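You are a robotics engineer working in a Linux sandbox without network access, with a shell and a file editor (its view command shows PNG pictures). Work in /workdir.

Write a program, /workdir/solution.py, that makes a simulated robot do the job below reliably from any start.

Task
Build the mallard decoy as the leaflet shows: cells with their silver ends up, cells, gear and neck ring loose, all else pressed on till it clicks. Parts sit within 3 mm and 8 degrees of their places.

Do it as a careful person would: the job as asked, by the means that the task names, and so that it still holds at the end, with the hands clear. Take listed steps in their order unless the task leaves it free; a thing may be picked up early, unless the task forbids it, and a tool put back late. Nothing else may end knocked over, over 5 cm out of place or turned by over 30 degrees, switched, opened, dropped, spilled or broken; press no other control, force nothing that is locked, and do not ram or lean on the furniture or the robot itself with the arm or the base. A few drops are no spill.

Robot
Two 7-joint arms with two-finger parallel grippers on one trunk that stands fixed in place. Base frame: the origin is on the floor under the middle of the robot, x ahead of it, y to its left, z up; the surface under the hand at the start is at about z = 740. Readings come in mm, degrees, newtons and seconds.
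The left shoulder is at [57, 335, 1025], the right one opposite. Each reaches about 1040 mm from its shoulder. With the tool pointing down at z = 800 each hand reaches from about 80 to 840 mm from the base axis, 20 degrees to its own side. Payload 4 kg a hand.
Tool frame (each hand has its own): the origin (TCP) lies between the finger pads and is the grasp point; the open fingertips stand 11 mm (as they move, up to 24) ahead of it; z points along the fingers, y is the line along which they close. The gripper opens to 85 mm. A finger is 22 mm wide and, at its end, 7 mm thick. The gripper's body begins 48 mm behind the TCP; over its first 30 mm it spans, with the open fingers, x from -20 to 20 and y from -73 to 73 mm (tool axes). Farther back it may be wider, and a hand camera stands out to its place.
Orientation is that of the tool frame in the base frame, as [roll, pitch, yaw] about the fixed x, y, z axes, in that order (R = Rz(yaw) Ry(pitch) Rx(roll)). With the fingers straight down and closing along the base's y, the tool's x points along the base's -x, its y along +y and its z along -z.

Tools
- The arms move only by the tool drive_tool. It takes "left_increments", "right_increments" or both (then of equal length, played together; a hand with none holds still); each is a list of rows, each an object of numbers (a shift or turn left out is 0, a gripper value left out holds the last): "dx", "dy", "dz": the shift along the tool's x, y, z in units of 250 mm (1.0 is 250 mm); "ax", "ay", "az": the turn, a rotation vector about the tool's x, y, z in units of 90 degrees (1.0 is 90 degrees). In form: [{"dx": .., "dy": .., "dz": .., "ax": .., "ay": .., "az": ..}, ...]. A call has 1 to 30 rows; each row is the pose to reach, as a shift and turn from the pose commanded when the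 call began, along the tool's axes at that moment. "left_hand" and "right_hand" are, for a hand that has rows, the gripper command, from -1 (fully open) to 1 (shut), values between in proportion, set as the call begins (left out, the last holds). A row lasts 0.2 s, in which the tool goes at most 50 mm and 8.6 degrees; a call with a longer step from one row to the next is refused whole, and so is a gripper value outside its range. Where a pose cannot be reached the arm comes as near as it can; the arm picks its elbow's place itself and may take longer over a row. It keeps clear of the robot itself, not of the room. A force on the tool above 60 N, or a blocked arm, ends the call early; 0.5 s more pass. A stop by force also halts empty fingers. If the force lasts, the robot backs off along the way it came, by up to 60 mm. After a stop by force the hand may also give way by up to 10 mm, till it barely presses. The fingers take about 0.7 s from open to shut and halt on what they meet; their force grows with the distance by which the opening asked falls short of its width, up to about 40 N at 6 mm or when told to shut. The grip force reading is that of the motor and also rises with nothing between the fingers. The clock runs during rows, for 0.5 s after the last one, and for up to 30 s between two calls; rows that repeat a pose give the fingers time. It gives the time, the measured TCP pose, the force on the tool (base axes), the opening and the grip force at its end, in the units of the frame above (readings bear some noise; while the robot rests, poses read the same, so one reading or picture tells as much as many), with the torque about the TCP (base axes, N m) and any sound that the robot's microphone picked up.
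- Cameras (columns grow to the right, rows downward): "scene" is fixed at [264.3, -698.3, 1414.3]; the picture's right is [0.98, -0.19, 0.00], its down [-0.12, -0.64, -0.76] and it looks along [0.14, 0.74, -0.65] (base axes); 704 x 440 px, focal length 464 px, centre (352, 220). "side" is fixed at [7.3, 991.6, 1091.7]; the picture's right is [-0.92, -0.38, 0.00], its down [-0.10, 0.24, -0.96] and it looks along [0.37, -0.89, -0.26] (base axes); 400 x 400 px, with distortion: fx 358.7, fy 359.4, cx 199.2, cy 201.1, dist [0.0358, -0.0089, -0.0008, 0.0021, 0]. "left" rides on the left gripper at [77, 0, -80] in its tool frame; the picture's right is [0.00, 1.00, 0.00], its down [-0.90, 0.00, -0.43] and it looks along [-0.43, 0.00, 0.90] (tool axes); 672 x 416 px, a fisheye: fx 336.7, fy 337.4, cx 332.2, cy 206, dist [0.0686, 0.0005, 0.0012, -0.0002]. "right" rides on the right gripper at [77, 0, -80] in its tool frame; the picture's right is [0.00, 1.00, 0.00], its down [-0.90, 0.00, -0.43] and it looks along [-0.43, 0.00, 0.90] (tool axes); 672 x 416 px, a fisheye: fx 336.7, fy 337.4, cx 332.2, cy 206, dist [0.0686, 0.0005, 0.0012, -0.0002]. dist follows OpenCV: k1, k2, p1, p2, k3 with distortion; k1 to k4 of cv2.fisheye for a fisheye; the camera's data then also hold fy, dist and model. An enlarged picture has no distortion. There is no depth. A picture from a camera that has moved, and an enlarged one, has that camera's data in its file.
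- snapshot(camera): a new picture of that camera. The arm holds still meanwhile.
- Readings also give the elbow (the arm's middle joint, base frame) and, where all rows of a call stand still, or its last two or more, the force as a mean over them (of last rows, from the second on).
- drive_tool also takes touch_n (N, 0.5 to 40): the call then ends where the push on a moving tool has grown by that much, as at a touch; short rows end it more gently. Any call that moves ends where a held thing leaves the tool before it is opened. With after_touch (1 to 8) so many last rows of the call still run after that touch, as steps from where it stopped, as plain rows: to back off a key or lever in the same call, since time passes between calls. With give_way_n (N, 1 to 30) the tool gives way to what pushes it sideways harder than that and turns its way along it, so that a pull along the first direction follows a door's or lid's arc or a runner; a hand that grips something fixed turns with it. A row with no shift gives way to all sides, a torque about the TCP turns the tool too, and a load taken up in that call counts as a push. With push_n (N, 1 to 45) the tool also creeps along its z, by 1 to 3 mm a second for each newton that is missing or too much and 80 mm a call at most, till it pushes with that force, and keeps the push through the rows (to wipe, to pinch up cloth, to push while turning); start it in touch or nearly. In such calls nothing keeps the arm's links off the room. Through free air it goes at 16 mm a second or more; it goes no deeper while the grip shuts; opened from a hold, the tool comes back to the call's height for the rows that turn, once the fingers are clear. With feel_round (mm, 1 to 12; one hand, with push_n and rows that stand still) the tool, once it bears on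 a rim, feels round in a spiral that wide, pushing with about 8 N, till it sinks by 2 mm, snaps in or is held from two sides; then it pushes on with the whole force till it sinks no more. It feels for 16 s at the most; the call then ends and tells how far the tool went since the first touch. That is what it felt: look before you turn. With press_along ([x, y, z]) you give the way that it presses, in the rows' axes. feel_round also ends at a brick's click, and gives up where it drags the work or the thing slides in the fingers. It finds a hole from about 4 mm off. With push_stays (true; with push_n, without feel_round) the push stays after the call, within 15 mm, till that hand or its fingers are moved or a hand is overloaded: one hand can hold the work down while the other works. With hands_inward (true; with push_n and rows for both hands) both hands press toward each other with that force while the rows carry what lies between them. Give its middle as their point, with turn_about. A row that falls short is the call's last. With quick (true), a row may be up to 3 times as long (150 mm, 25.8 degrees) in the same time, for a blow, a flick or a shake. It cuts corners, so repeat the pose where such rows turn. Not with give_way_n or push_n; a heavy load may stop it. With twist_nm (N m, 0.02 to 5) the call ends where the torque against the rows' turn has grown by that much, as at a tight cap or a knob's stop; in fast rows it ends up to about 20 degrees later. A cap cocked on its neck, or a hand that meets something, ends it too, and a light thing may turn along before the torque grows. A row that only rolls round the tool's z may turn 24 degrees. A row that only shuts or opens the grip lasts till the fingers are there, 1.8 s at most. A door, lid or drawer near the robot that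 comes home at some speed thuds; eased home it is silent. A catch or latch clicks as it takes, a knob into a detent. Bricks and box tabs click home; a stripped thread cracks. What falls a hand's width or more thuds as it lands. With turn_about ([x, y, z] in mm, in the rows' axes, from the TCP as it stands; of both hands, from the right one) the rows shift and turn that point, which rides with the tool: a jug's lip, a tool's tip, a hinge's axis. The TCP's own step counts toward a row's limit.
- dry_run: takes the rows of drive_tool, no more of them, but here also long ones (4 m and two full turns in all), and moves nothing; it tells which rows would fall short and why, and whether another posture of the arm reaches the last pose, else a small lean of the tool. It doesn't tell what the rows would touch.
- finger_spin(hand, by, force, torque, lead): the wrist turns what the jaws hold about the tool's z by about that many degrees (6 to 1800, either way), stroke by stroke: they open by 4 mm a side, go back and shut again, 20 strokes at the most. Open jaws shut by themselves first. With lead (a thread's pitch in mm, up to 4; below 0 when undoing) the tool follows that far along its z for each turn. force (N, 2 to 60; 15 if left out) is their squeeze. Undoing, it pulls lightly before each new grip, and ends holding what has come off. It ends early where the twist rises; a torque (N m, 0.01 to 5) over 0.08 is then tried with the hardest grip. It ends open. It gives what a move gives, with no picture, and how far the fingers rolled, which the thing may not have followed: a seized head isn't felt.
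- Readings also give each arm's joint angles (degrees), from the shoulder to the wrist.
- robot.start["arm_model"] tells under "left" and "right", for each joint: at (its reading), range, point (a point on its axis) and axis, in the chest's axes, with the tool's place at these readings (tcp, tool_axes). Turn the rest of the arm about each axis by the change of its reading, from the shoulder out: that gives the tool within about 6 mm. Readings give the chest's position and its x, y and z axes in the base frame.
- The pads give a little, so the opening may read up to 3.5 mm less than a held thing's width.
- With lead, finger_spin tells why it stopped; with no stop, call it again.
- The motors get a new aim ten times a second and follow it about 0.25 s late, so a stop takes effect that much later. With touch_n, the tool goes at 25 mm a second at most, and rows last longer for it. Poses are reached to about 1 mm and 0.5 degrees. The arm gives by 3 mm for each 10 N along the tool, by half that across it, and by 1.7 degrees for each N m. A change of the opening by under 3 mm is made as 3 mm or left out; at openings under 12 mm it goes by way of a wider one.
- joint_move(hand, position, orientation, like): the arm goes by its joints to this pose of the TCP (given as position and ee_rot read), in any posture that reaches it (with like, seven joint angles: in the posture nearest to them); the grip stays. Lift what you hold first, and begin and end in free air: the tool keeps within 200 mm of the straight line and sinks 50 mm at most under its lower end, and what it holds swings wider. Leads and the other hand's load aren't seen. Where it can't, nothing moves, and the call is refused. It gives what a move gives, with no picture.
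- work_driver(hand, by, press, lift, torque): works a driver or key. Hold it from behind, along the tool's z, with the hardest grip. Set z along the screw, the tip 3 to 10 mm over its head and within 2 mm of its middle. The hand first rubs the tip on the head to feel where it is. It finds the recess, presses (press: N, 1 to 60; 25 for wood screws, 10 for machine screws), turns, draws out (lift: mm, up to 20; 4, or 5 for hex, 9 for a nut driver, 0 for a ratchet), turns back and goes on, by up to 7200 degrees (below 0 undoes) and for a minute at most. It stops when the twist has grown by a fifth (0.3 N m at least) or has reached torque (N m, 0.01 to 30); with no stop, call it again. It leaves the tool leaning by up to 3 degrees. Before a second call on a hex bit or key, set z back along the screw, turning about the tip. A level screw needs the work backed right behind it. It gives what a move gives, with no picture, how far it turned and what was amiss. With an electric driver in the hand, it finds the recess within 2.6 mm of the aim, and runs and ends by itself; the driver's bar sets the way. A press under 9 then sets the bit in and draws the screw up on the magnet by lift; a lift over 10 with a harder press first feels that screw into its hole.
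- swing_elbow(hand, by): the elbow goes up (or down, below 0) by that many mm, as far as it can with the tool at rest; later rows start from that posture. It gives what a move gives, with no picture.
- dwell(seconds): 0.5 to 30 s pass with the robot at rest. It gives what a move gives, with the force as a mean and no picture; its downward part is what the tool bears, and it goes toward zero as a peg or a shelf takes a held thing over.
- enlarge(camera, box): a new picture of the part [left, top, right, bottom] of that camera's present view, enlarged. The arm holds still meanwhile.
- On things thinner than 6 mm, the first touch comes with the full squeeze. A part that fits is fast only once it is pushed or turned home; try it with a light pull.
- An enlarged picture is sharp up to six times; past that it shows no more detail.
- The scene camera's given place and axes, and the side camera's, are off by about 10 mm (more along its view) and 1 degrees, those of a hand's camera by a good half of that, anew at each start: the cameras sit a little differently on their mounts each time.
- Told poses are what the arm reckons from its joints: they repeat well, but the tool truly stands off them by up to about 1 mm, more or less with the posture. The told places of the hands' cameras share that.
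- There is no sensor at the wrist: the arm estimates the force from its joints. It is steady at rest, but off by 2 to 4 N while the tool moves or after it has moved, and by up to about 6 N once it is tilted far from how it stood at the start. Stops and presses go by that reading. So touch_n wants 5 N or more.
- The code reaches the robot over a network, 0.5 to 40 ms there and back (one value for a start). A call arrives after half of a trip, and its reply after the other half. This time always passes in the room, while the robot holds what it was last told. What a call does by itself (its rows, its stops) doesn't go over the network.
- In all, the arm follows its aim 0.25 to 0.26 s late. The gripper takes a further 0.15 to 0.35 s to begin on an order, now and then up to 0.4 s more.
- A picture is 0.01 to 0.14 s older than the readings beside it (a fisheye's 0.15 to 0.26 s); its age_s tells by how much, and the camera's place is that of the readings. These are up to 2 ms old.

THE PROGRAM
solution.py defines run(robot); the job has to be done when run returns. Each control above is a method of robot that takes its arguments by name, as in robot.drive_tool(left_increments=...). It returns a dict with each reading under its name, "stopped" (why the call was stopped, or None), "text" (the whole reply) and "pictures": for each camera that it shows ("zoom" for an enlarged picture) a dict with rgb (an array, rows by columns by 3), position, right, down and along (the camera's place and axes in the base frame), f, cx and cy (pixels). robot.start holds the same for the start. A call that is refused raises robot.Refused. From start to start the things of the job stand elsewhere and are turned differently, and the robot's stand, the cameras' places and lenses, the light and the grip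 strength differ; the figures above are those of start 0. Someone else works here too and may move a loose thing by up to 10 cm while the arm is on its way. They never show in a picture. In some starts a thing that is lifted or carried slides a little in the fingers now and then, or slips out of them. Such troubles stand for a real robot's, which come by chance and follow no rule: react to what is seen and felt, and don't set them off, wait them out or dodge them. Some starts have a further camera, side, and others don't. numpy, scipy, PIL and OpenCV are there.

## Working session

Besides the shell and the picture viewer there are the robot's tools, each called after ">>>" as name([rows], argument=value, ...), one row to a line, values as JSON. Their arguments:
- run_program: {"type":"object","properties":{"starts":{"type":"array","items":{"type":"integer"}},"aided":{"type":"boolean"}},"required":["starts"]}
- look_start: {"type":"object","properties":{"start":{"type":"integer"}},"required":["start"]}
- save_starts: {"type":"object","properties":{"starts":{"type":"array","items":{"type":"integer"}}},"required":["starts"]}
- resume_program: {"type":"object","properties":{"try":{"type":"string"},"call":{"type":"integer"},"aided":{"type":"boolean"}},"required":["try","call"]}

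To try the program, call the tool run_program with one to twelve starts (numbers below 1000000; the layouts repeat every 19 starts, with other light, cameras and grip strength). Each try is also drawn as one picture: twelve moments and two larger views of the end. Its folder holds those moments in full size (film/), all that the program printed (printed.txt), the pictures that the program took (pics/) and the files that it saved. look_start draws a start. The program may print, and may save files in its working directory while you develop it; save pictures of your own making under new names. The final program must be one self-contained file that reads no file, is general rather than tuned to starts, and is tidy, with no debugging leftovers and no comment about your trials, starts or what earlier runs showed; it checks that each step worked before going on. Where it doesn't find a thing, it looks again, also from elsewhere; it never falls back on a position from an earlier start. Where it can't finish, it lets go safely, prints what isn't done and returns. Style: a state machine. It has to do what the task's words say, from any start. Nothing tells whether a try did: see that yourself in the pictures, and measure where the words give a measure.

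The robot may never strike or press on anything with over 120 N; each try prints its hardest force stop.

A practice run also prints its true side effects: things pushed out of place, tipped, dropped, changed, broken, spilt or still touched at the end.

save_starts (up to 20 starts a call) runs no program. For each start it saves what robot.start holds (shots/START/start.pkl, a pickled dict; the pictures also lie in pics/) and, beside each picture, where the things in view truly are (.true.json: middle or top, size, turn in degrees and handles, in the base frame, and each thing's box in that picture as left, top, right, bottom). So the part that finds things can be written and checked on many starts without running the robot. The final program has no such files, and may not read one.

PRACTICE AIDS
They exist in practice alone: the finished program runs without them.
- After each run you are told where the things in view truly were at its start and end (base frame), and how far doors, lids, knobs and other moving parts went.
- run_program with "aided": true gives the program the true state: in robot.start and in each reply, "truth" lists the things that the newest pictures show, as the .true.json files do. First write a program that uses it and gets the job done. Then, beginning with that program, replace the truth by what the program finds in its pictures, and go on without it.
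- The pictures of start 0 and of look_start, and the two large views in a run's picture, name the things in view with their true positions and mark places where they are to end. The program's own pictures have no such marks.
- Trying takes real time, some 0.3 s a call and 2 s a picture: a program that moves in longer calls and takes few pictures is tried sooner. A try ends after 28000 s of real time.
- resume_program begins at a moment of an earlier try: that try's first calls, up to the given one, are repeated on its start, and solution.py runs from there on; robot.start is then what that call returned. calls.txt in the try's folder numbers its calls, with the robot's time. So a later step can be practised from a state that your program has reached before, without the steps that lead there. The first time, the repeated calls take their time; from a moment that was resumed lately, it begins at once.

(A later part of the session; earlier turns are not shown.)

View /workdir/view/scenes0.png

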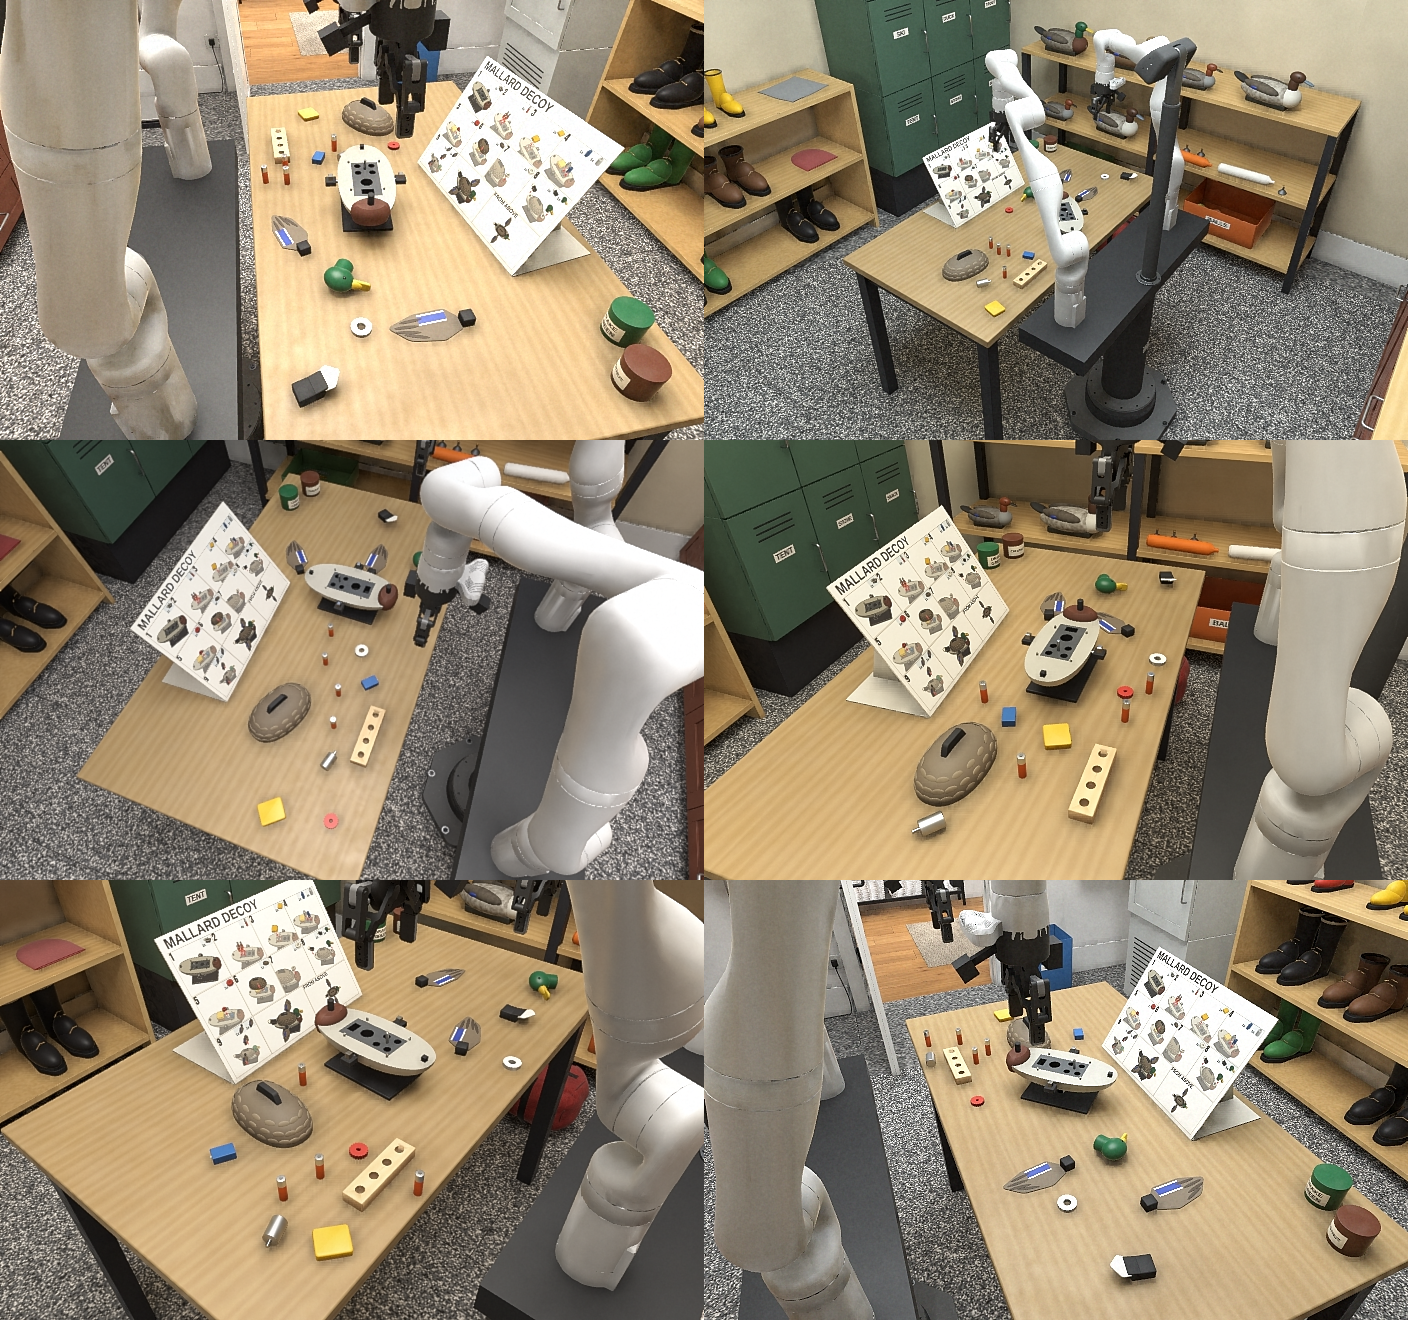

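View /workdir/view/scenes1.png

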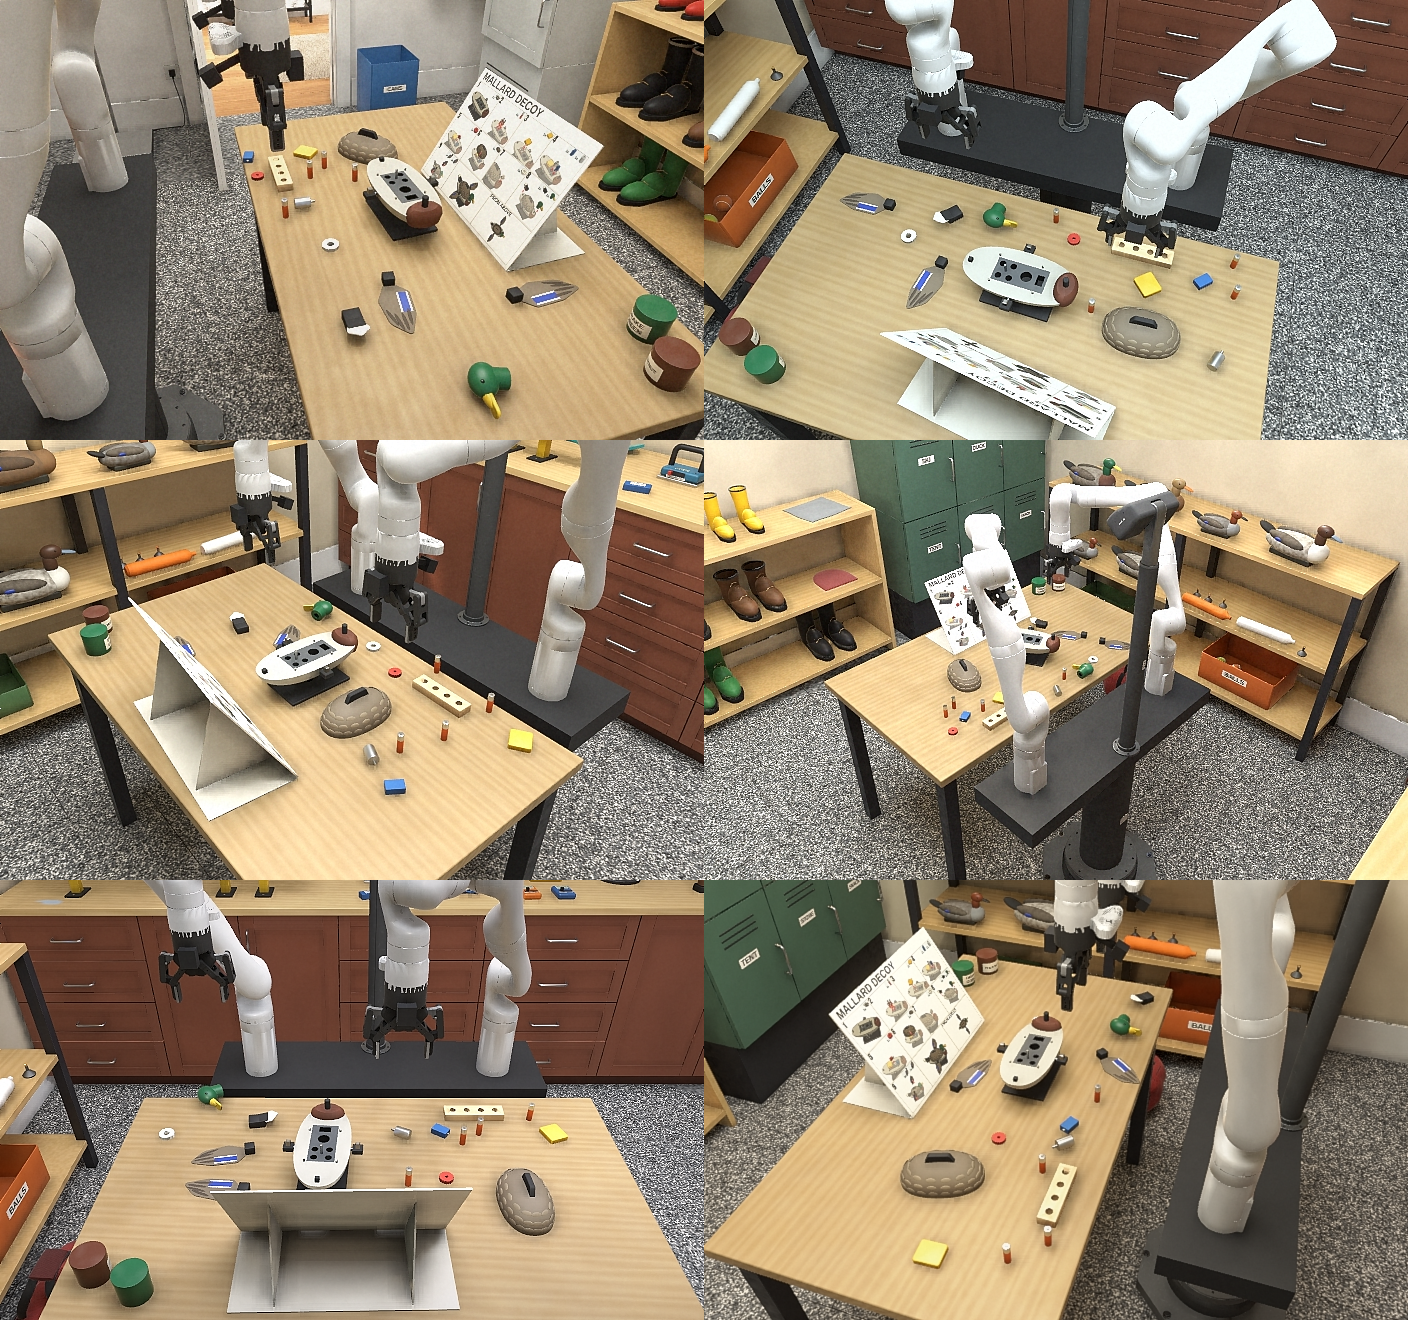

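View /workdir/view/scenes2.png

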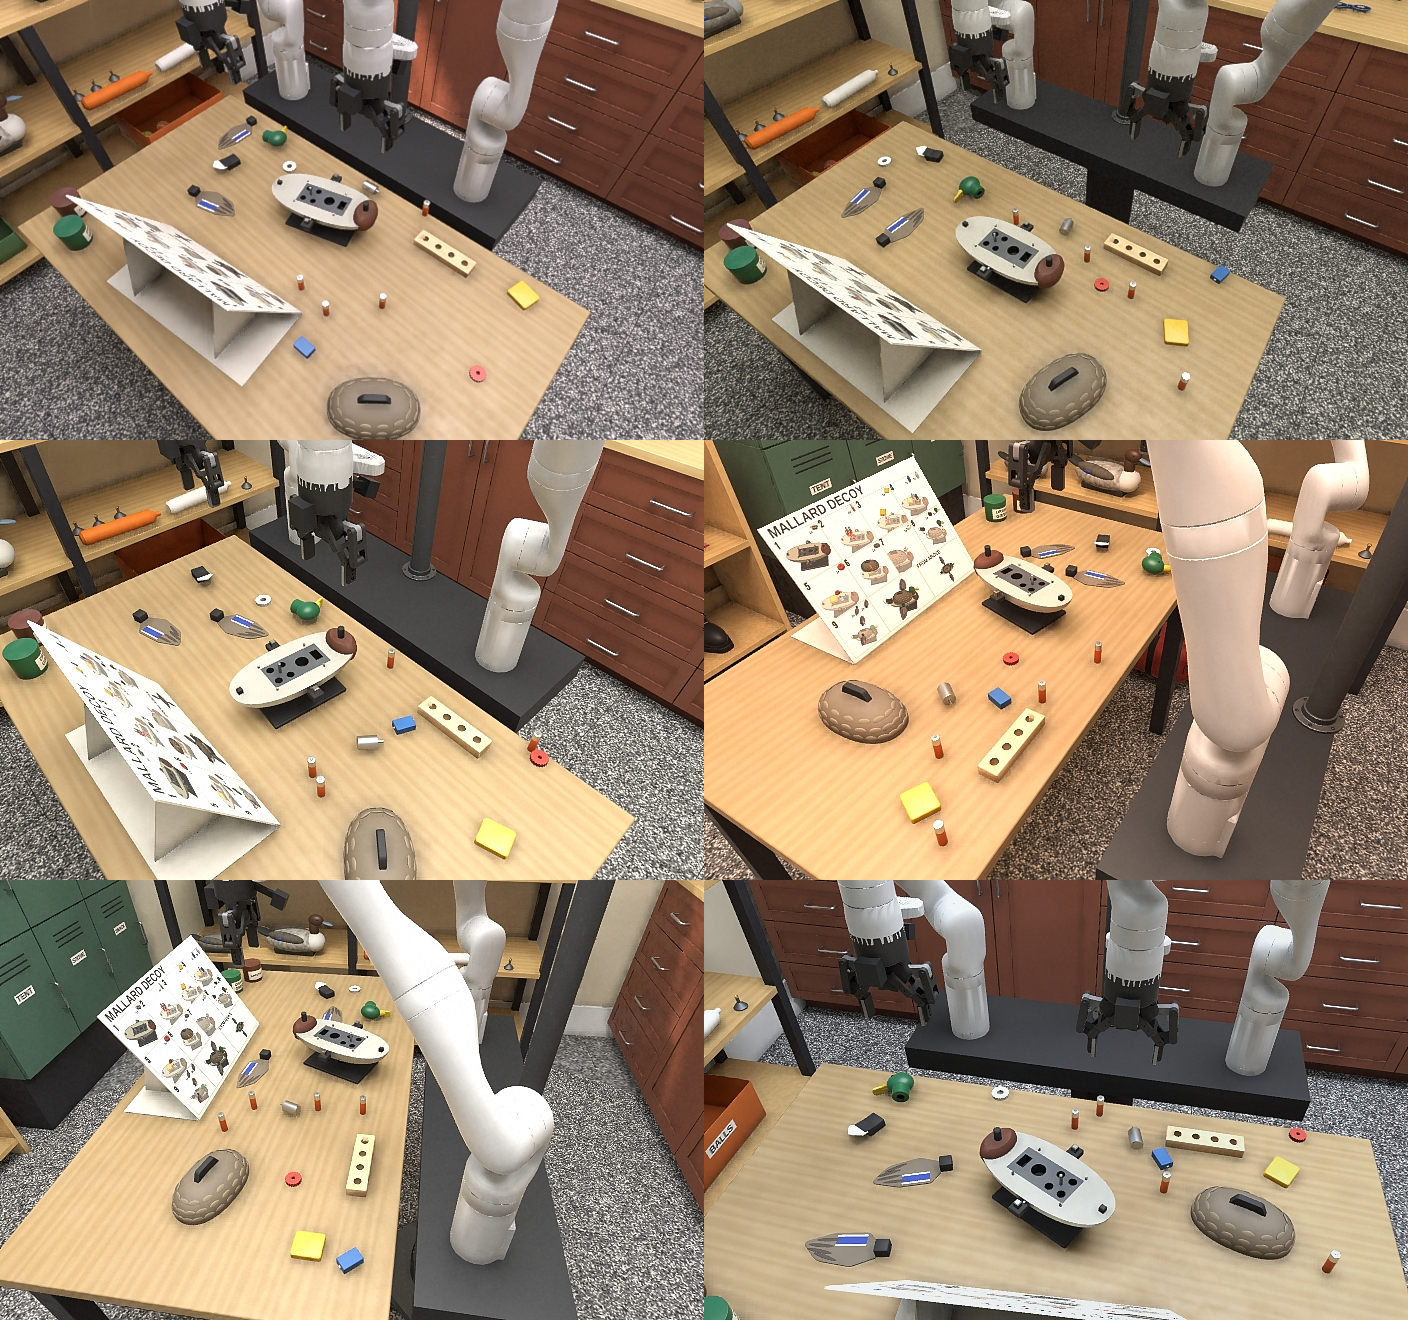

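```bash
cd /workdir; cat > dev/lib0.py <<'E'
import math, time, pickle, os
import numpy as np, cv2
from scipy.spatial.transform import Rotation as Rot

def pose(R, p):
    T = np.eye(4); T[:3,:3] = R; T[:3,3] = p; return T
def unit(v):
    v = np.asarray(v, float); return v/np.linalg.norm(v)
def Rz(d): return Rot.from_euler('z', d, degrees=True).as_matrix()
def Ry(d): return Rot.from_euler('y', d, degrees=True).as_matrix()
def Rx(d): return Rot.from_euler('x', d, degrees=True).as_matrix()
DOWN = np.diag([-1.,1,-1])
CAM = pose(np.array([[0,1,0],[-0.9035,0,-0.4285],[-0.4285,0,0.9035]]).T, [77,0,-80])
class Bot:
    def __init__(s, robot):
        s.r = robot; s.last = robot.start
    def T(s, h):
        return pose(Rot.from_euler('xyz', s.last[h+'_ee_rot'], degrees=True).as_matrix(), s.last[h+'_position'])
    def move(s, h, T, grip=None, step=45, astep=8, **kw):
        for _ in range(4):
            T0 = s.T(h)
            d = T0[:3,:3].T @ (T[:3,3]-T0[:3,3])
            rv = np.degrees(Rot.from_matrix(T0[:3,:3].T @ T[:3,:3]).as_rotvec())
            n = max(1, math.ceil(np.linalg.norm(d)/step), math.ceil(np.linalg.norm(rv)/astep))
            rows = []
            for i in range(1, min(n,30)+1):
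                f = i/n
                rows.append(dict(zip(('dx','dy','dz','ax','ay','az'), map(float, np.r_[d*f/250, rv*f/90]))))
            a = {h+'_increments': rows}
            if grip is not None: a[h+'_hand'] = grip
            s.last = s.r.drive_tool(**a, **kw)
            if n <= 30: break
        e = s.T(h)
        print('move', h, np.round(T[:3,3],1), 'err', np.round(e[:3,3]-T[:3,3],1), round(np.degrees(Rot.from_matrix(e[:3,:3].T@T[:3,:3]).magnitude()),2), s.last['stopped'], s.last[h+'_joint angles'], s.last['clock'])
        return s.last
def look_pose(target, along, right, dist):
    along = unit(along); right = unit(right - along*np.dot(right, along))
    C = pose(np.array([right, np.cross(along, right), along]).T, np.asarray(target)-along*dist)
    return C @ np.linalg.inv(CAM)
E
cat dev/lib0.py > solution.py; cat >> solution.py <<'E'
def run(robot):
    print(os.getcwd(), [a for a in dir(robot) if not a.startswith('_')])
    print(robot.start.get('truth'))
    b = Bot(robot)
    t=time.process_time()
    # leaflet near [782,-26,873]
    r = b.move('right', pose(DOWN, [400,-380,1100]))
    print(r['text']); print({k:(list(v) if k=='pictures' else v) for k,v in r.items() if k!='text'})
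    T = look_pose([760,-26,875], [0.85,0,-0.53], np.array([0,1.,0]), 330)
    print(T)
    b.move('left', T)
    r = robot.snapshot(camera='left'); print(r['text']); print(list(r), list(r['pictures']))
    for (x0,y0) in [(110,40),(255,40),(400,40),(110,150),(255,150),(400,150),(110,260),(255,260),(400,260)]:
        r = robot.enlarge(camera='left', box=[x0,y0,x0+165,y0+125])
    print(r['text']); print({k:(v if k!='rgb' else v.shape) for k,v in r['pictures']['zoom'].items()})
    print(time.process_time()-t)
E
```

```text
(no output)
```

>>> run_program(starts=[1], aided=true)

```text
start 1: the program ran to its end; ended at 3 s after 12 calls; force stops 0; side effects: none; picture: runs/002_start1/film.png
truly, at the start (base frame, mm): decoy hull middle [350.0, -63.0, 802.0], turned -42.0 degrees; orange cell middle [455.0, 210.0, 765.0], turned -69.0 degrees; orange cell middle [503.0, 198.0, 765.0], turned 118.0 degrees; orange cell middle [421.0, 196.0, 765.0], turned -28.0 degrees; orange cell middle [353.0, 300.0, 765.0], turned 120.0 degrees; red drive gear middle [605.0, -32.0, 744.0], turned 123.0 degrees; white neck ring middle [430.0, -492.0, 744.0], turned 46.0 degrees; yellow cell lid middle [274.0, 447.0, 746.0], turned 76.0 degrees; wing motor middle [384.0, 375.0, 753.0], turned -123.0 degrees; blue receiver middle [356.0, 159.0, 748.0], turned -161.0 degrees; decoy back middle [499.0, 343.0, 776.0], turned 76.0 degrees; green drake head middle [601.0, -156.0, 757.0], turned 82.0 degrees; decoy tail middle [338.0, -550.0, 755.0], turned 11.0 degrees; left decoy wing middle [415.0, -329.0, 750.0], turned 173.0 degrees; right decoy wing middle [580.0, -390.0, 750.0], turned 22.0 degrees; leaflet middle [782.0, -26.0, 873.0], turned -91.0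 degrees
truly, at the end (base frame, mm): decoy hull middle [350.0, -63.0, 802.0], turned -42.0 degrees; orange cell middle [455.0, 210.0, 765.0], turned -69.0 degrees; orange cell middle [503.0, 198.0, 765.0], turned 118.0 degrees; orange cell middle [421.0, 196.0, 765.0], turned -28.0 degrees; orange cell middle [353.0, 300.0, 765.0], turned 120.0 degrees; red drive gear middle [605.0, -32.0, 744.0], turned 123.0 degrees; white neck ring middle [430.0, -492.0, 744.0], turned 46.0 degrees; yellow cell lid middle [274.0, 447.0, 746.0], turned 76.0 degrees; wing motor middle [384.0, 375.0, 753.0], turned -123.0 degrees; blue receiver middle [356.0, 159.0, 748.0], turned -161.0 degrees; decoy back middle [499.0, 343.0, 776.0], turned 76.0 degrees; green drake head middle [601.0, -156.0, 757.0], turned 82.0 degrees; decoy tail middle [338.0, -550.0, 755.0], turned 11.0 degrees; left decoy wing middle [415.0, -329.0, 750.0], turned 173.0 degrees; right decoy wing middle [580.0, -390.0, 750.0], turned 22.0 degrees; leaflet middle [782.0, -26.0, 873.0], turned -91.0 degrees
: 'orange cell', 'centre': [353.0, 300.0, 765.0], 'size': [14.0, 14.0, 50.0], 'yaw': 120.0, 'tilt': 0, 'foot_top_z': [740.0, 790.0]}, {'name': 'red drive gear', 'centre': [605.0, -32.0, 744.0], 'size': [33.0, 33.0, 9.0], 'yaw': 123.0, 'tilt': 0, 'foot_top_z': [740.0, 749.0]}, {'name': 'white neck ring', 'centre': [430.0, -492.0, 744.0], 'size': [37.0, 37.0, 9.0], 'yaw': 46.0, 'tilt': 0, 'foot_top_z': [740.0, 749.0]}, {'name': 'yellow cell lid', 'centre': [274.0, 447.0, 746.0], 'size': [49.0, 55.0, 13.0], 'yaw': 76.0, 'tilt': 0, 'foot_top_z': [740.0, 753.0]}, {'name': 'wing motor', 'centre': [384.0, 375.0, 753.0], 'size': [26.0, 26.0, 50.0], 'yaw': -123.0, 'tilt': 90, 'foot_top_z': [740.0, 766.0]}, {'name':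 'blue receiver', 'centre': [356.0, 159.0, 748.0], 'size': [16.0, 26.0, 40.0], 'yaw': -161.0, 'tilt': 90, 'foot_top_z': [740.0, 756.0]}, {'name': 'decoy back', 'centre': [499.0, 343.0, 776.0], 'size': [178.0, 112.0, 73.0], 'yaw': 76.0, 'tilt': 0, 'foot_top_z': [740.0, 813.0]}, {'name': 'green drake head', 'centre': [601.0, -156.0, 757.0], 'size': [92.0, 43.0, 64.0], 'yaw': 82.0, 'tilt': 84, 'foot_top_z': [725.0, 790.0]}, {'name': 'decoy tail', 'centre': [338.0, -550.0, 755.0], 'size': [74.0, 41.0, 29.0], 'yaw': 11.0, 'tilt': 0, 'foot_top_z': [740.0, 769.0]}, {'name': 'left decoy wing', 'centre': [415.0, -329.0, 750.0], 'size': [65.0, 150.0, 21.0], 'yaw': 173.0, 'tilt': 0, 'foot_top_z': [740.0, 761.0]}, {'name': 'right decoy wing', 'centre': [580.0, -390.0, 750.0], 'size': [65.0, 150.0, 21.0], 'yaw': 22.0, 'tilt': 0, 'foot_top_z': [740.0, 761.0]}, {'name': 'leaflet', 'centre': [782.0, -26.0, 873.0], 'size': [420.0, 193.0, 265.0], 'yaw': -91.0, 'tilt': 0, 'foot_top_z': [740.0, 1005.0]}], 'pictures': []}
[[-8.41713958e-01  0.00000000e+00  5.39993629e-01  5.87987103e+02]
 [ 0.00000000e+00  1.00000000e+00  0.00000000e+00 -2.60000000e+01]
 [-5.39993629e-01  0.00000000e+00 -8.41713958e-01  1.02384582e+03]
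 [ 0.00000000e+00  0.00000000e+00  0.00000000e+00  1.00000000e+00]]
move left [ 588.   -26.  1023.8] err [-0.2  0.7  0.7] 0.17 None [37.7, 30.7, -11.3, 79.1, 37.2, 52.7, 115.5] 2.5
taken
['stopped', 'text', 'taken', 'truth', 'pictures'] ['left']
3.00 times; it has an f, cx and cy of its own
{'position': array([ 479.2,  -25.9, 1048.3]), 'right': array([0.0025, 1.    , 0.0016]), 'down': array([ 0.5281, -0.0027,  0.8492]), 'along': array([ 0.8492, -0.0013, -0.5281]), 'f': 1010.2, 'cx': -207.3, 'cy': -83.7, 'age_s': 0.223, 'rgb': (672, 672, 3)}
0.19885293400000004
```

```bash
cd /workdir; ls -R runs | head -60; cat runs/002_start1/calls.txt; cut -c1-600 runs/002_start1/printed.txt
```

```text
runs:
002_start1

runs/002_start1:
calls.txt
film
film.png
pics
printed.txt
solution.py

runs/002_start1/film:
00_0s.png
01_0s.png
02_0s.png
03_0s.png
04_0s.png
05_0s.png
06_3s.png
07_3s.png
08_3s.png
09_3s.png
10_3s.png
11_3s.png

runs/002_start1/pics:
000_left.json
000_left.png
000_right.json
000_right.png
000_scene.json
000_scene.png
000_side.json
000_side.png
003_left.json
003_left.png
004_zoom.json
004_zoom.png
005_zoom.json
005_zoom.png
006_zoom.json
006_zoom.png
007_zoom.json
007_zoom.png
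008_zoom.json
008_zoom.png
009_zoom.json
009_zoom.png
010_zoom.json
010_zoom.png
011_zoom.json
011_zoom.png
012_zoom.json
012_zoom.png
1 1.0 s drive_tool
2 2.5 s drive_tool
3 2.5 s snapshot
4 2.6 s enlarge
5 2.6 s enlarge
6 2.7 s enlarge
7 2.7 s enlarge
8 2.8 s enlarge
9 2.8 s enlarge
10 2.9 s enlarge
11 2.9 s enlarge
12 3.0 s enlarge
/workdir/runs/002_start1 ['Refused', 'start']
[{'name': 'decoy hull', 'centre': [350.0, -63.0, 802.0], 'size': [272.0, 178.0, 125.0], 'yaw': -42.0, 'tilt': 0, 'foot_top_z': [740.0, 865.0]}, {'name': 'orange cell', 'centre': [455.0, 210.0, 765.0], 'size': [14.0, 14.0, 50.0], 'yaw': -69.0, 'tilt': 0, 'foot_top_z': [740.0, 790.0]}, {'name': 'orange cell', 'centre': [503.0, 198.0, 765.0], 'size': [14.0, 14.0, 50.0], 'yaw': 118.0, 'tilt': 0, 'foot_top_z': [740.0, 790.0]}, {'name': 'orange cell', 'centre': [421.0, 196.0, 765.0], 'size': [14.0, 14.0, 50.0], 'yaw': -28.0, 'tilt': 0, 'foot_top_z': [740.0, 790.0]}, {'name': 'orange cell', 'centre':
move right [ 400. -380. 1100.] err [-0.1 -0.2  0. ] 0.24 None [48.2, 5.2, 63.2, 93.8, -4.6, 83.7, -164.6] 1.0
clock: 1.0
left_position: [541.0, 52.5, 1103.5]
left_ee_rot: [180.0, 0.0, -180.0]
left_contact_force: [-0.2, -0.6, 0.7]
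left_torque: [-0.01, -0.07, 0.09]
left_gripper_width: 85.2
left_grip_force: 0.1
left_joint angles: [21.7, 37.0, -20.7, 45.6, 12.4, 99.0, 143.4]
left_elbow: [295.8, 241.9, 1362.2]
right_position: [399.9, -380.2, 1100.0]
right_ee_rot: [-179.9, 0.2, -179.9]
right_contact_force: [0.1, -2.2, 0.8]
right_torque: [0.4, 0.08, 0.08]
right_gripper_width: 85.2
right_grip_force: 0.0
right_joint angles: [48.2, 5.2, 63.2, 93.8, -4.6, 83.7, -164.6]
right_elbow: [96.0, -303.1, 1442.8]
right joints allow a turn about the tool's z of: [70.0, -340.0]
chest position: [0.1, -0.1, 1024.7]
chest axes: [[1.0, 0.0, 0.0], [0.0, 1.0, 0.0], [0.0, 0.0, 1.0]]
{'stopped': None, 'clock': 1.0, 'left_position': [541.0, 52.5, 1103.5], 'left_ee_rot': [180.0, 0.0, -180.0], 'left_contact_force': [-0.2, -0.6, 0.7], 'left_torque': [-0.01, -0.07, 0.09], 'left_gripper_width': 85.2, 'left_grip_force': 0.1, 'left_joint angles': [21.7, 37.0, -20.7, 45.6, 12.4, 99.0, 143.4], 'left_elbow': [295.8, 241.9, 1362.2], 'right_position': [399.9, -380.2, 1100.0], 'right_ee_rot': [-179.9, 0.2, -179.9], 'right_contact_force': [0.1, -2.2, 0.8], 'right_torque': [0.4, 0.08, 0.08], 'right_gripper_width': 85.2, 'right_grip_force': 0.0, 'right_joint angles': [48.2, 5.2, 63.2, 93.8
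[[-8.41713958e-01  0.00000000e+00  5.39993629e-01  5.87987103e+02]
 [ 0.00000000e+00  1.00000000e+00  0.00000000e+00 -2.60000000e+01]
 [-5.39993629e-01  0.00000000e+00 -8.41713958e-01  1.02384582e+03]
 [ 0.00000000e+00  0.00000000e+00  0.00000000e+00  1.00000000e+00]]
move left [ 588.   -26.  1023.8] err [-0.2  0.7  0.7] 0.17 None [37.7, 30.7, -11.3, 79.1, 37.2, 52.7, 115.5] 2.5
taken
['stopped', 'text', 'taken', 'truth', 'pictures'] ['left']
3.00 times; it has an f, cx and cy of its own
{'position': array([ 479.2,  -25.9, 1048.3]), 'right': array([0.0025, 1.    , 0.0016]), 'down': array([ 0.5281, -0.0027,  0.8492]), 'along': array([ 0.8492, -0.0013, -0.5281]), 'f': 1010.2, 'cx': -207.3, 'cy': -83.7, 'age_s': 0.223, 'rgb': (672, 672, 3)}
0.19885293400000004
```

View /workdir/runs/002_start1/film.png

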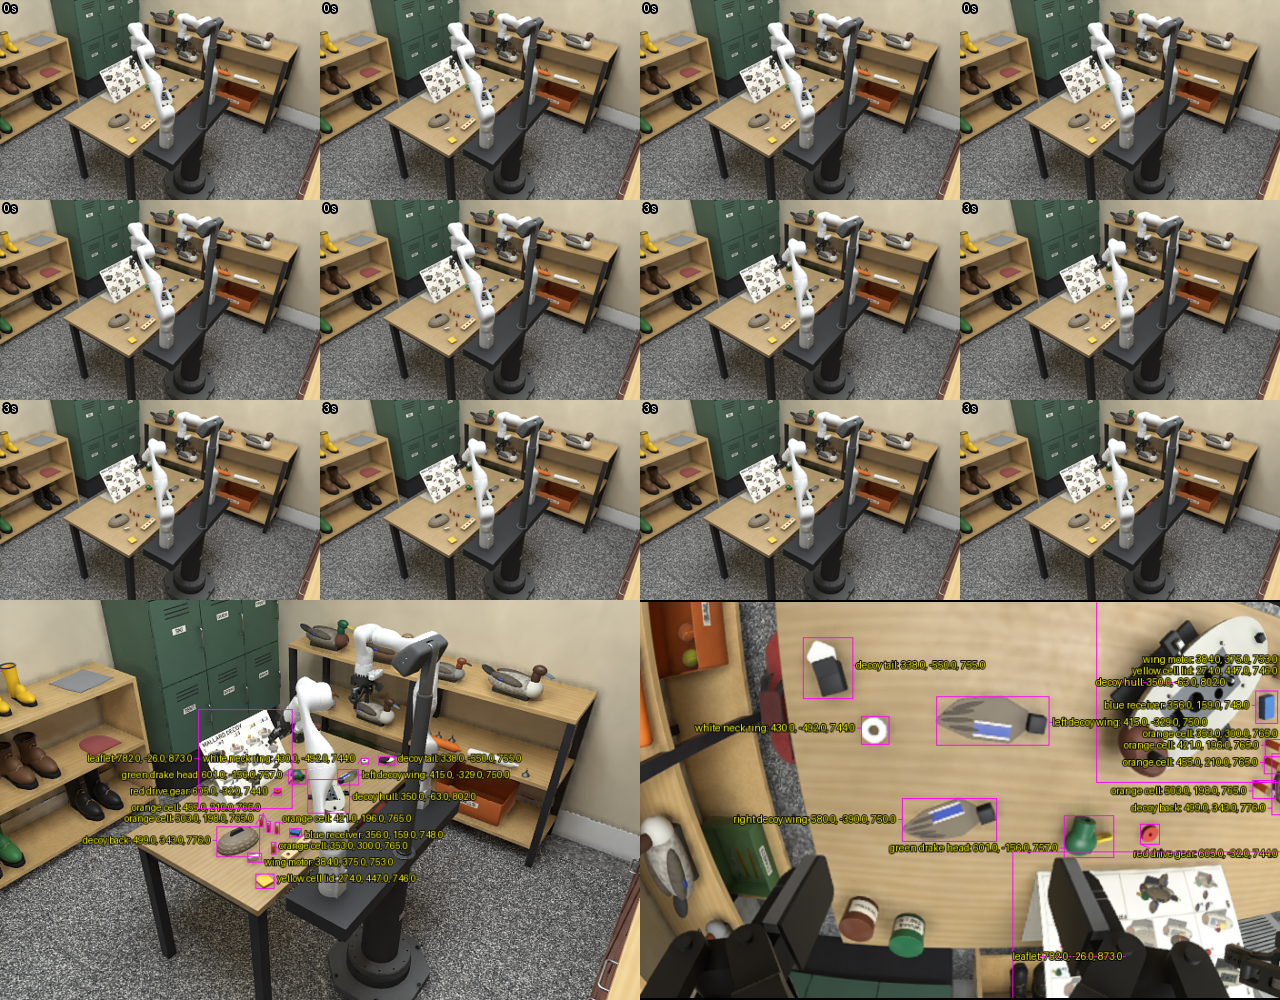

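```bash
cd /workdir; python3 -c "
from PIL import Image
p='runs/002_start1/pics/'
Image.open(p+'003_left.png').rotate(180).resize((1344,832),Image.LANCZOS).save('view/a.png')
im=Image.new('RGB',(672*3,672*2))
for i,k in enumerate([9,8,7,6,5,4]):
    im.paste(Image.open(p+f'{k:03d}_zoom.png').rotate(180),(672*(i%3),672*(i//3)))
im.save('view/b.png')
"
```

```text
(no output)
```

View /workdir/view/a.png

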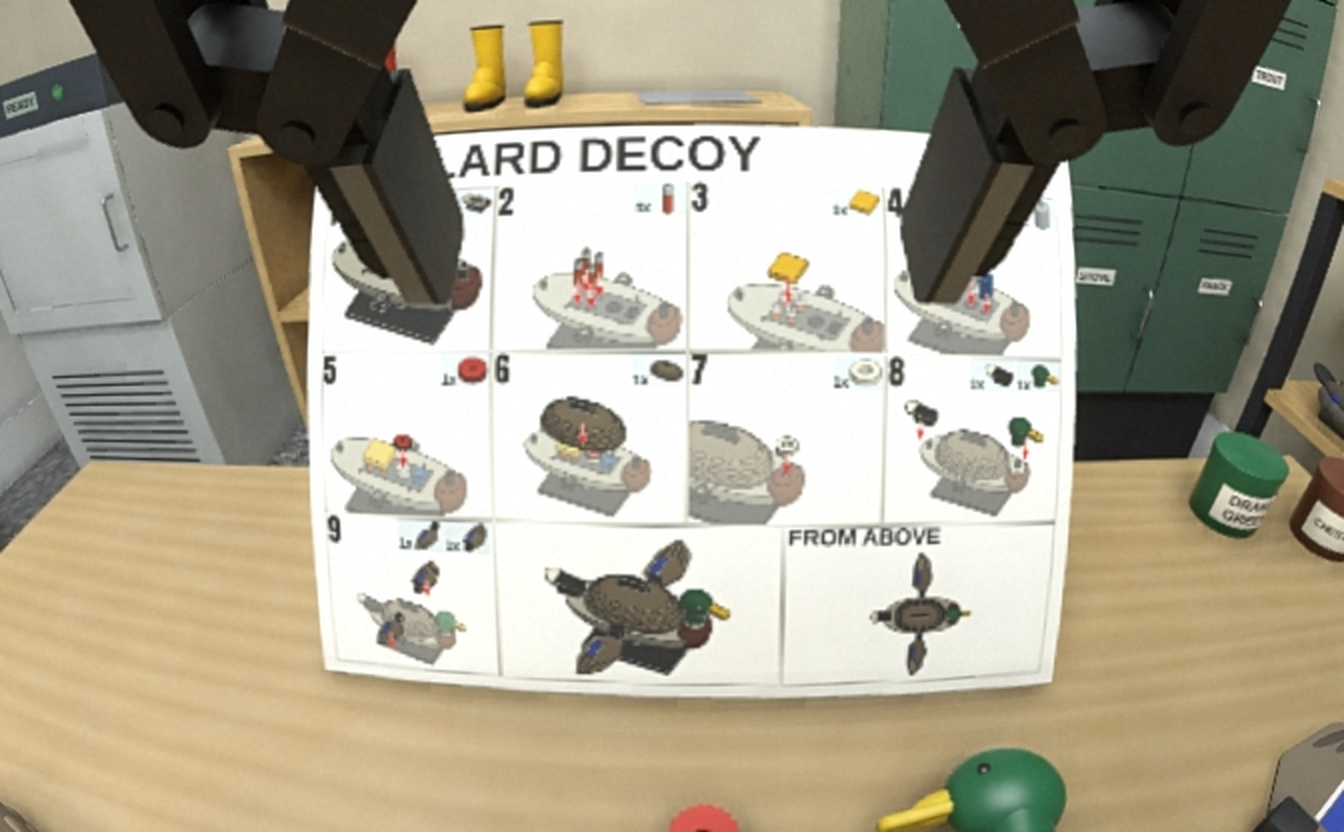

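View /workdir/view/b.png

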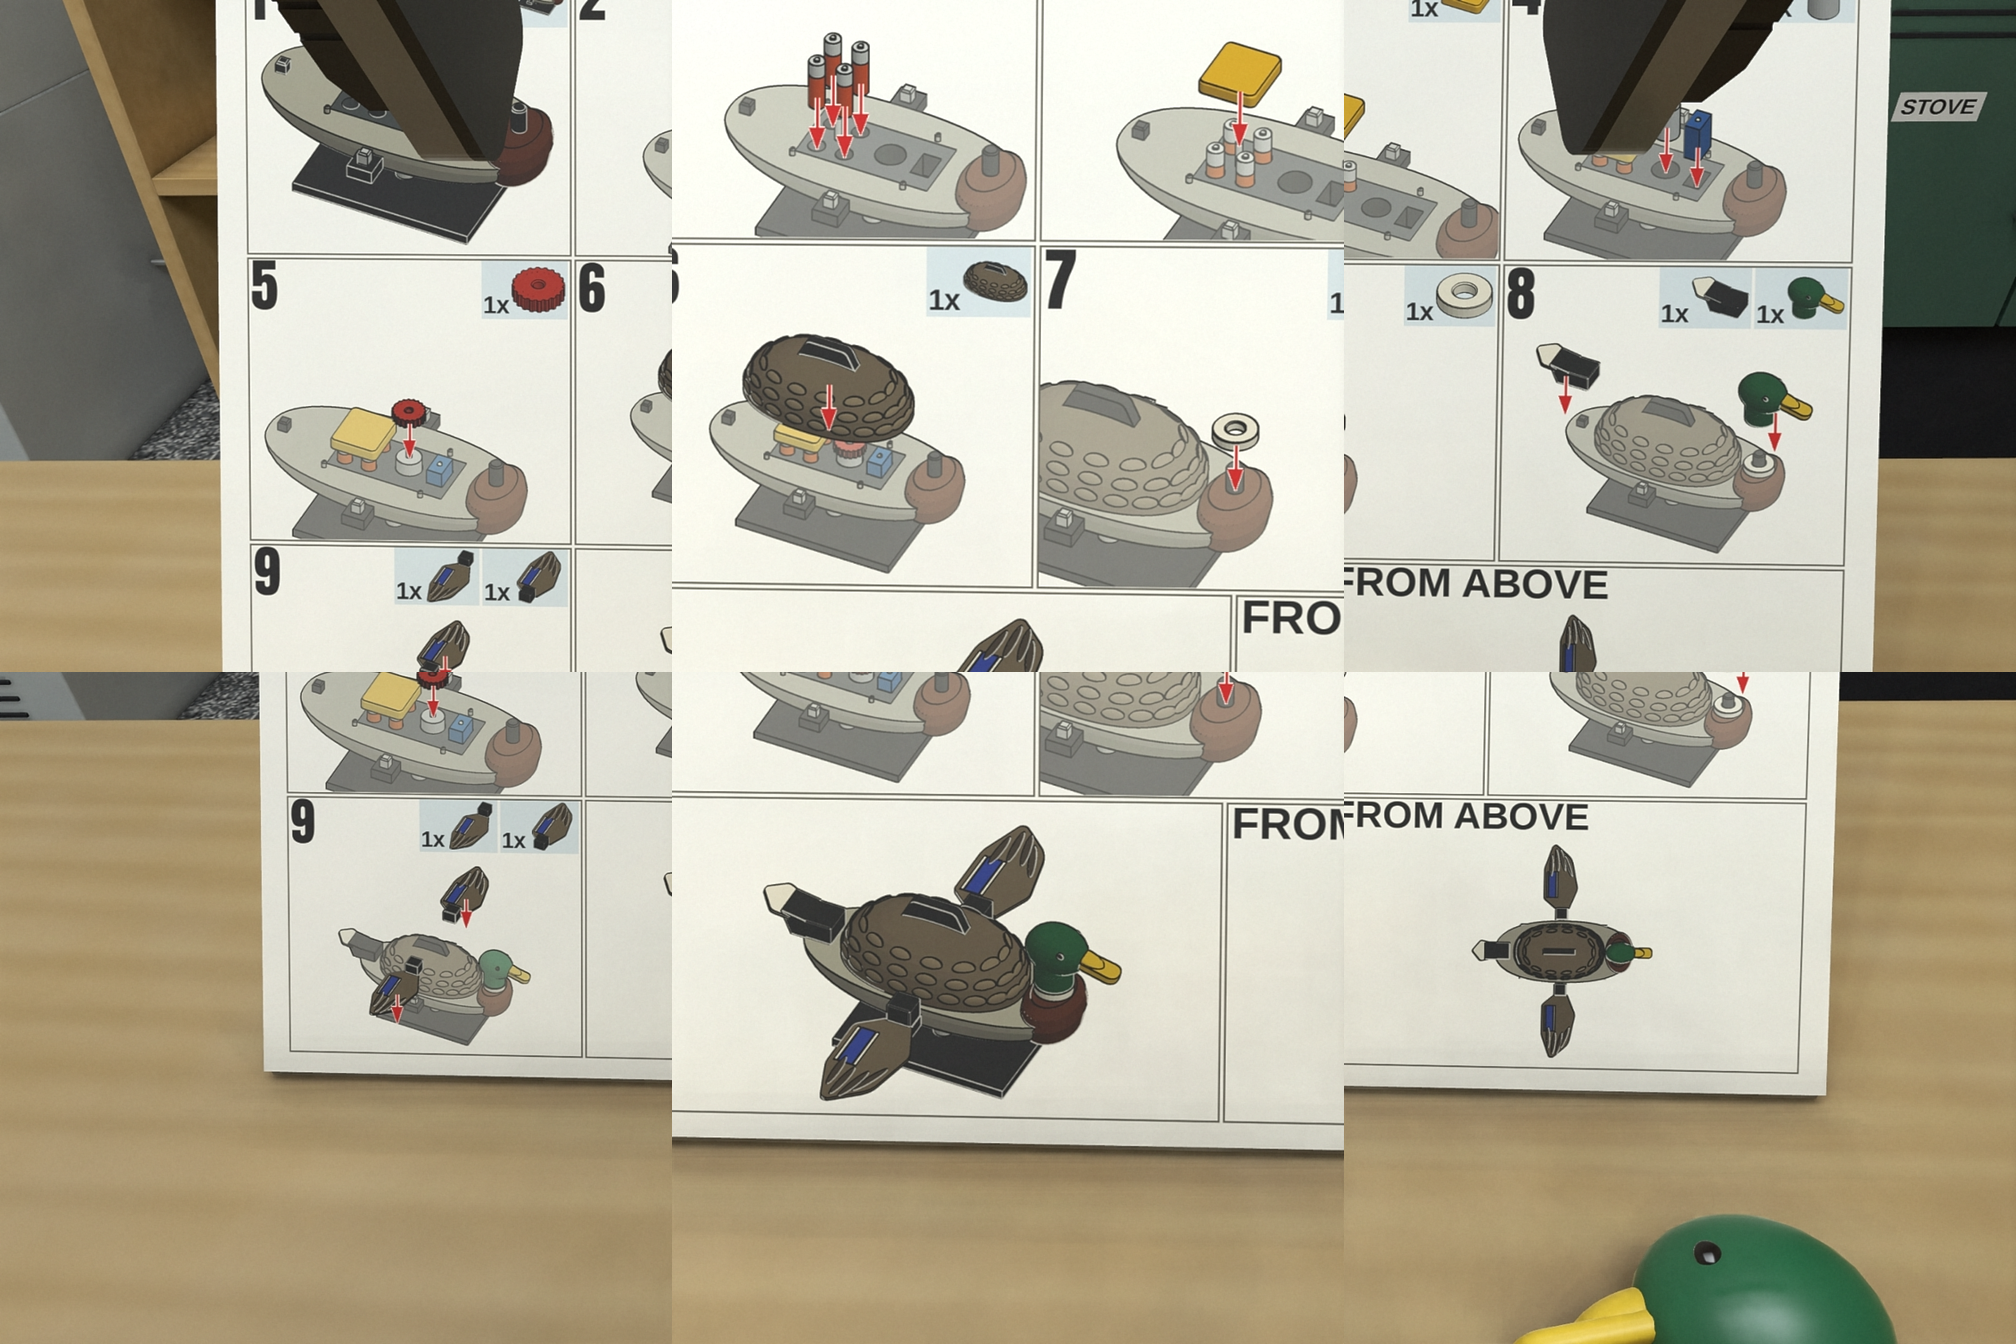

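```bash
cd /workdir; cat >> dev/lib0.py <<'E'
def fish_project(cam, P):
    d = np.asarray(P,float) - cam['position']
    x,y,z = d@cam['right'], d@cam['down'], d@cam['along']
    r = np.hypot(x,y); th = np.arctan2(r,z); k = cam['dist']
    td = th*(1+k[0]*th**2+k[1]*th**4+k[2]*th**6+k[3]*th**8)
    s = td/np.maximum(r,1e-9)
    return np.stack([cam['cx']+cam['f']*x*s, cam['cy']+cam['fy']*y*s],-1)
def cam_now(b, h):
    C = b.T(h) @ CAM
    c = dict(b.r.start['pictures'][h]); c.update(position=C[:3,3], right=C[:3,0], down=C[:3,1], along=C[:3,2]); return c
def zoom(b, h, P, rad, name=None):
    c = cam_now(b,h); uv = fish_project(c, P); w = rad/np.linalg.norm(np.asarray(P)-c['position'])*c['f']
    box = [int(max(0,uv[0]-w)), int(max(0,uv[1]-w)), int(min(672,uv[0]+w)), int(min(416,uv[1]+w))]
    r = b.r.enlarge(camera=h, box=box); p = r['pictures']['zoom']
    print(name, box, r['text'], p['f'], p['cx'], p['cy'])
    if name:
        cv2.imwrite(name+'.png', p['rgb'][...,::-1]); pickle.dump(dict(p, T=b.T(h)), open(name+'.pkl','wb'))
    return p
E
cat dev/lib0.py > solution.py; cat >> solution.py <<'E'
def run(robot):
    b = Bot(robot)
    tr = {}
    for t in robot.start['truth']: tr.setdefault(t['name'], t)
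    b.move('right', pose(DOWN, [400,-450,1100]))
    for i,(y,z) in enumerate([(130,925),(25,925),(-80,925),(-185,925),(-185,860)]):
        P = np.array([760+(z-875)*0.62-5,y,z])
        T = look_pose(P, [0.85,0,-0.53], np.array([0,1.,0]), 260)
        b.move('left', T)
        zoom(b,'left',P,60,f'leaf{i}')
    b.move('left', pose(DOWN, [450,100,1100]))
    H = np.array(tr['decoy hull']['centre']); yaw = tr['decoy hull']['yaw']
    def L(x,y,z): return np.array([H[0],H[1],0]) + Rz(yaw)@[x,y,z]
    # straight down views
    for i,x in enumerate([-90,-20,30,100]):
        T = look_pose(L(x,0,830), [0,0,-1], Rz(yaw+42)@[0,1.,0], 240)
        b.move('left', T); zoom(b,'left',L(x,0,830),50,f'hull_top{i}')
        if i==1: zoom(b,'left',L(0,0,830),150,f'hull_all')
    for i,y in enumerate([-75,75]):
        T = look_pose(L(0,y,830), [0,0,-1], Rz(yaw+42)@[0,1.,0], 240)
        b.move('left', T); zoom(b,'left',L(0,y,830),40,f'hull_w{i}')
    # oblique views
    for i,a in enumerate([-42-90]):
        al = Rz(a)@unit([1,0,-0.6])
        b.move('left', pose(Rz(-60)@DOWN, [450,150,1100]))
        T = look_pose(L(0,0,820), al, Rz(a)@[0,1.,0], 330)
        b.move('left', T)
        zoom(b,'left',L(0,0,820),150,f'hull_obl_all')
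        for j,x in enumerate([-100,-20,30,105]): zoom(b,'left',L(x,0,830),45,f'hull_obl{j}')
        zoom(b,'left',L(0,75,820),45,f'hull_oblw')
E
```

```text
(no output)
```

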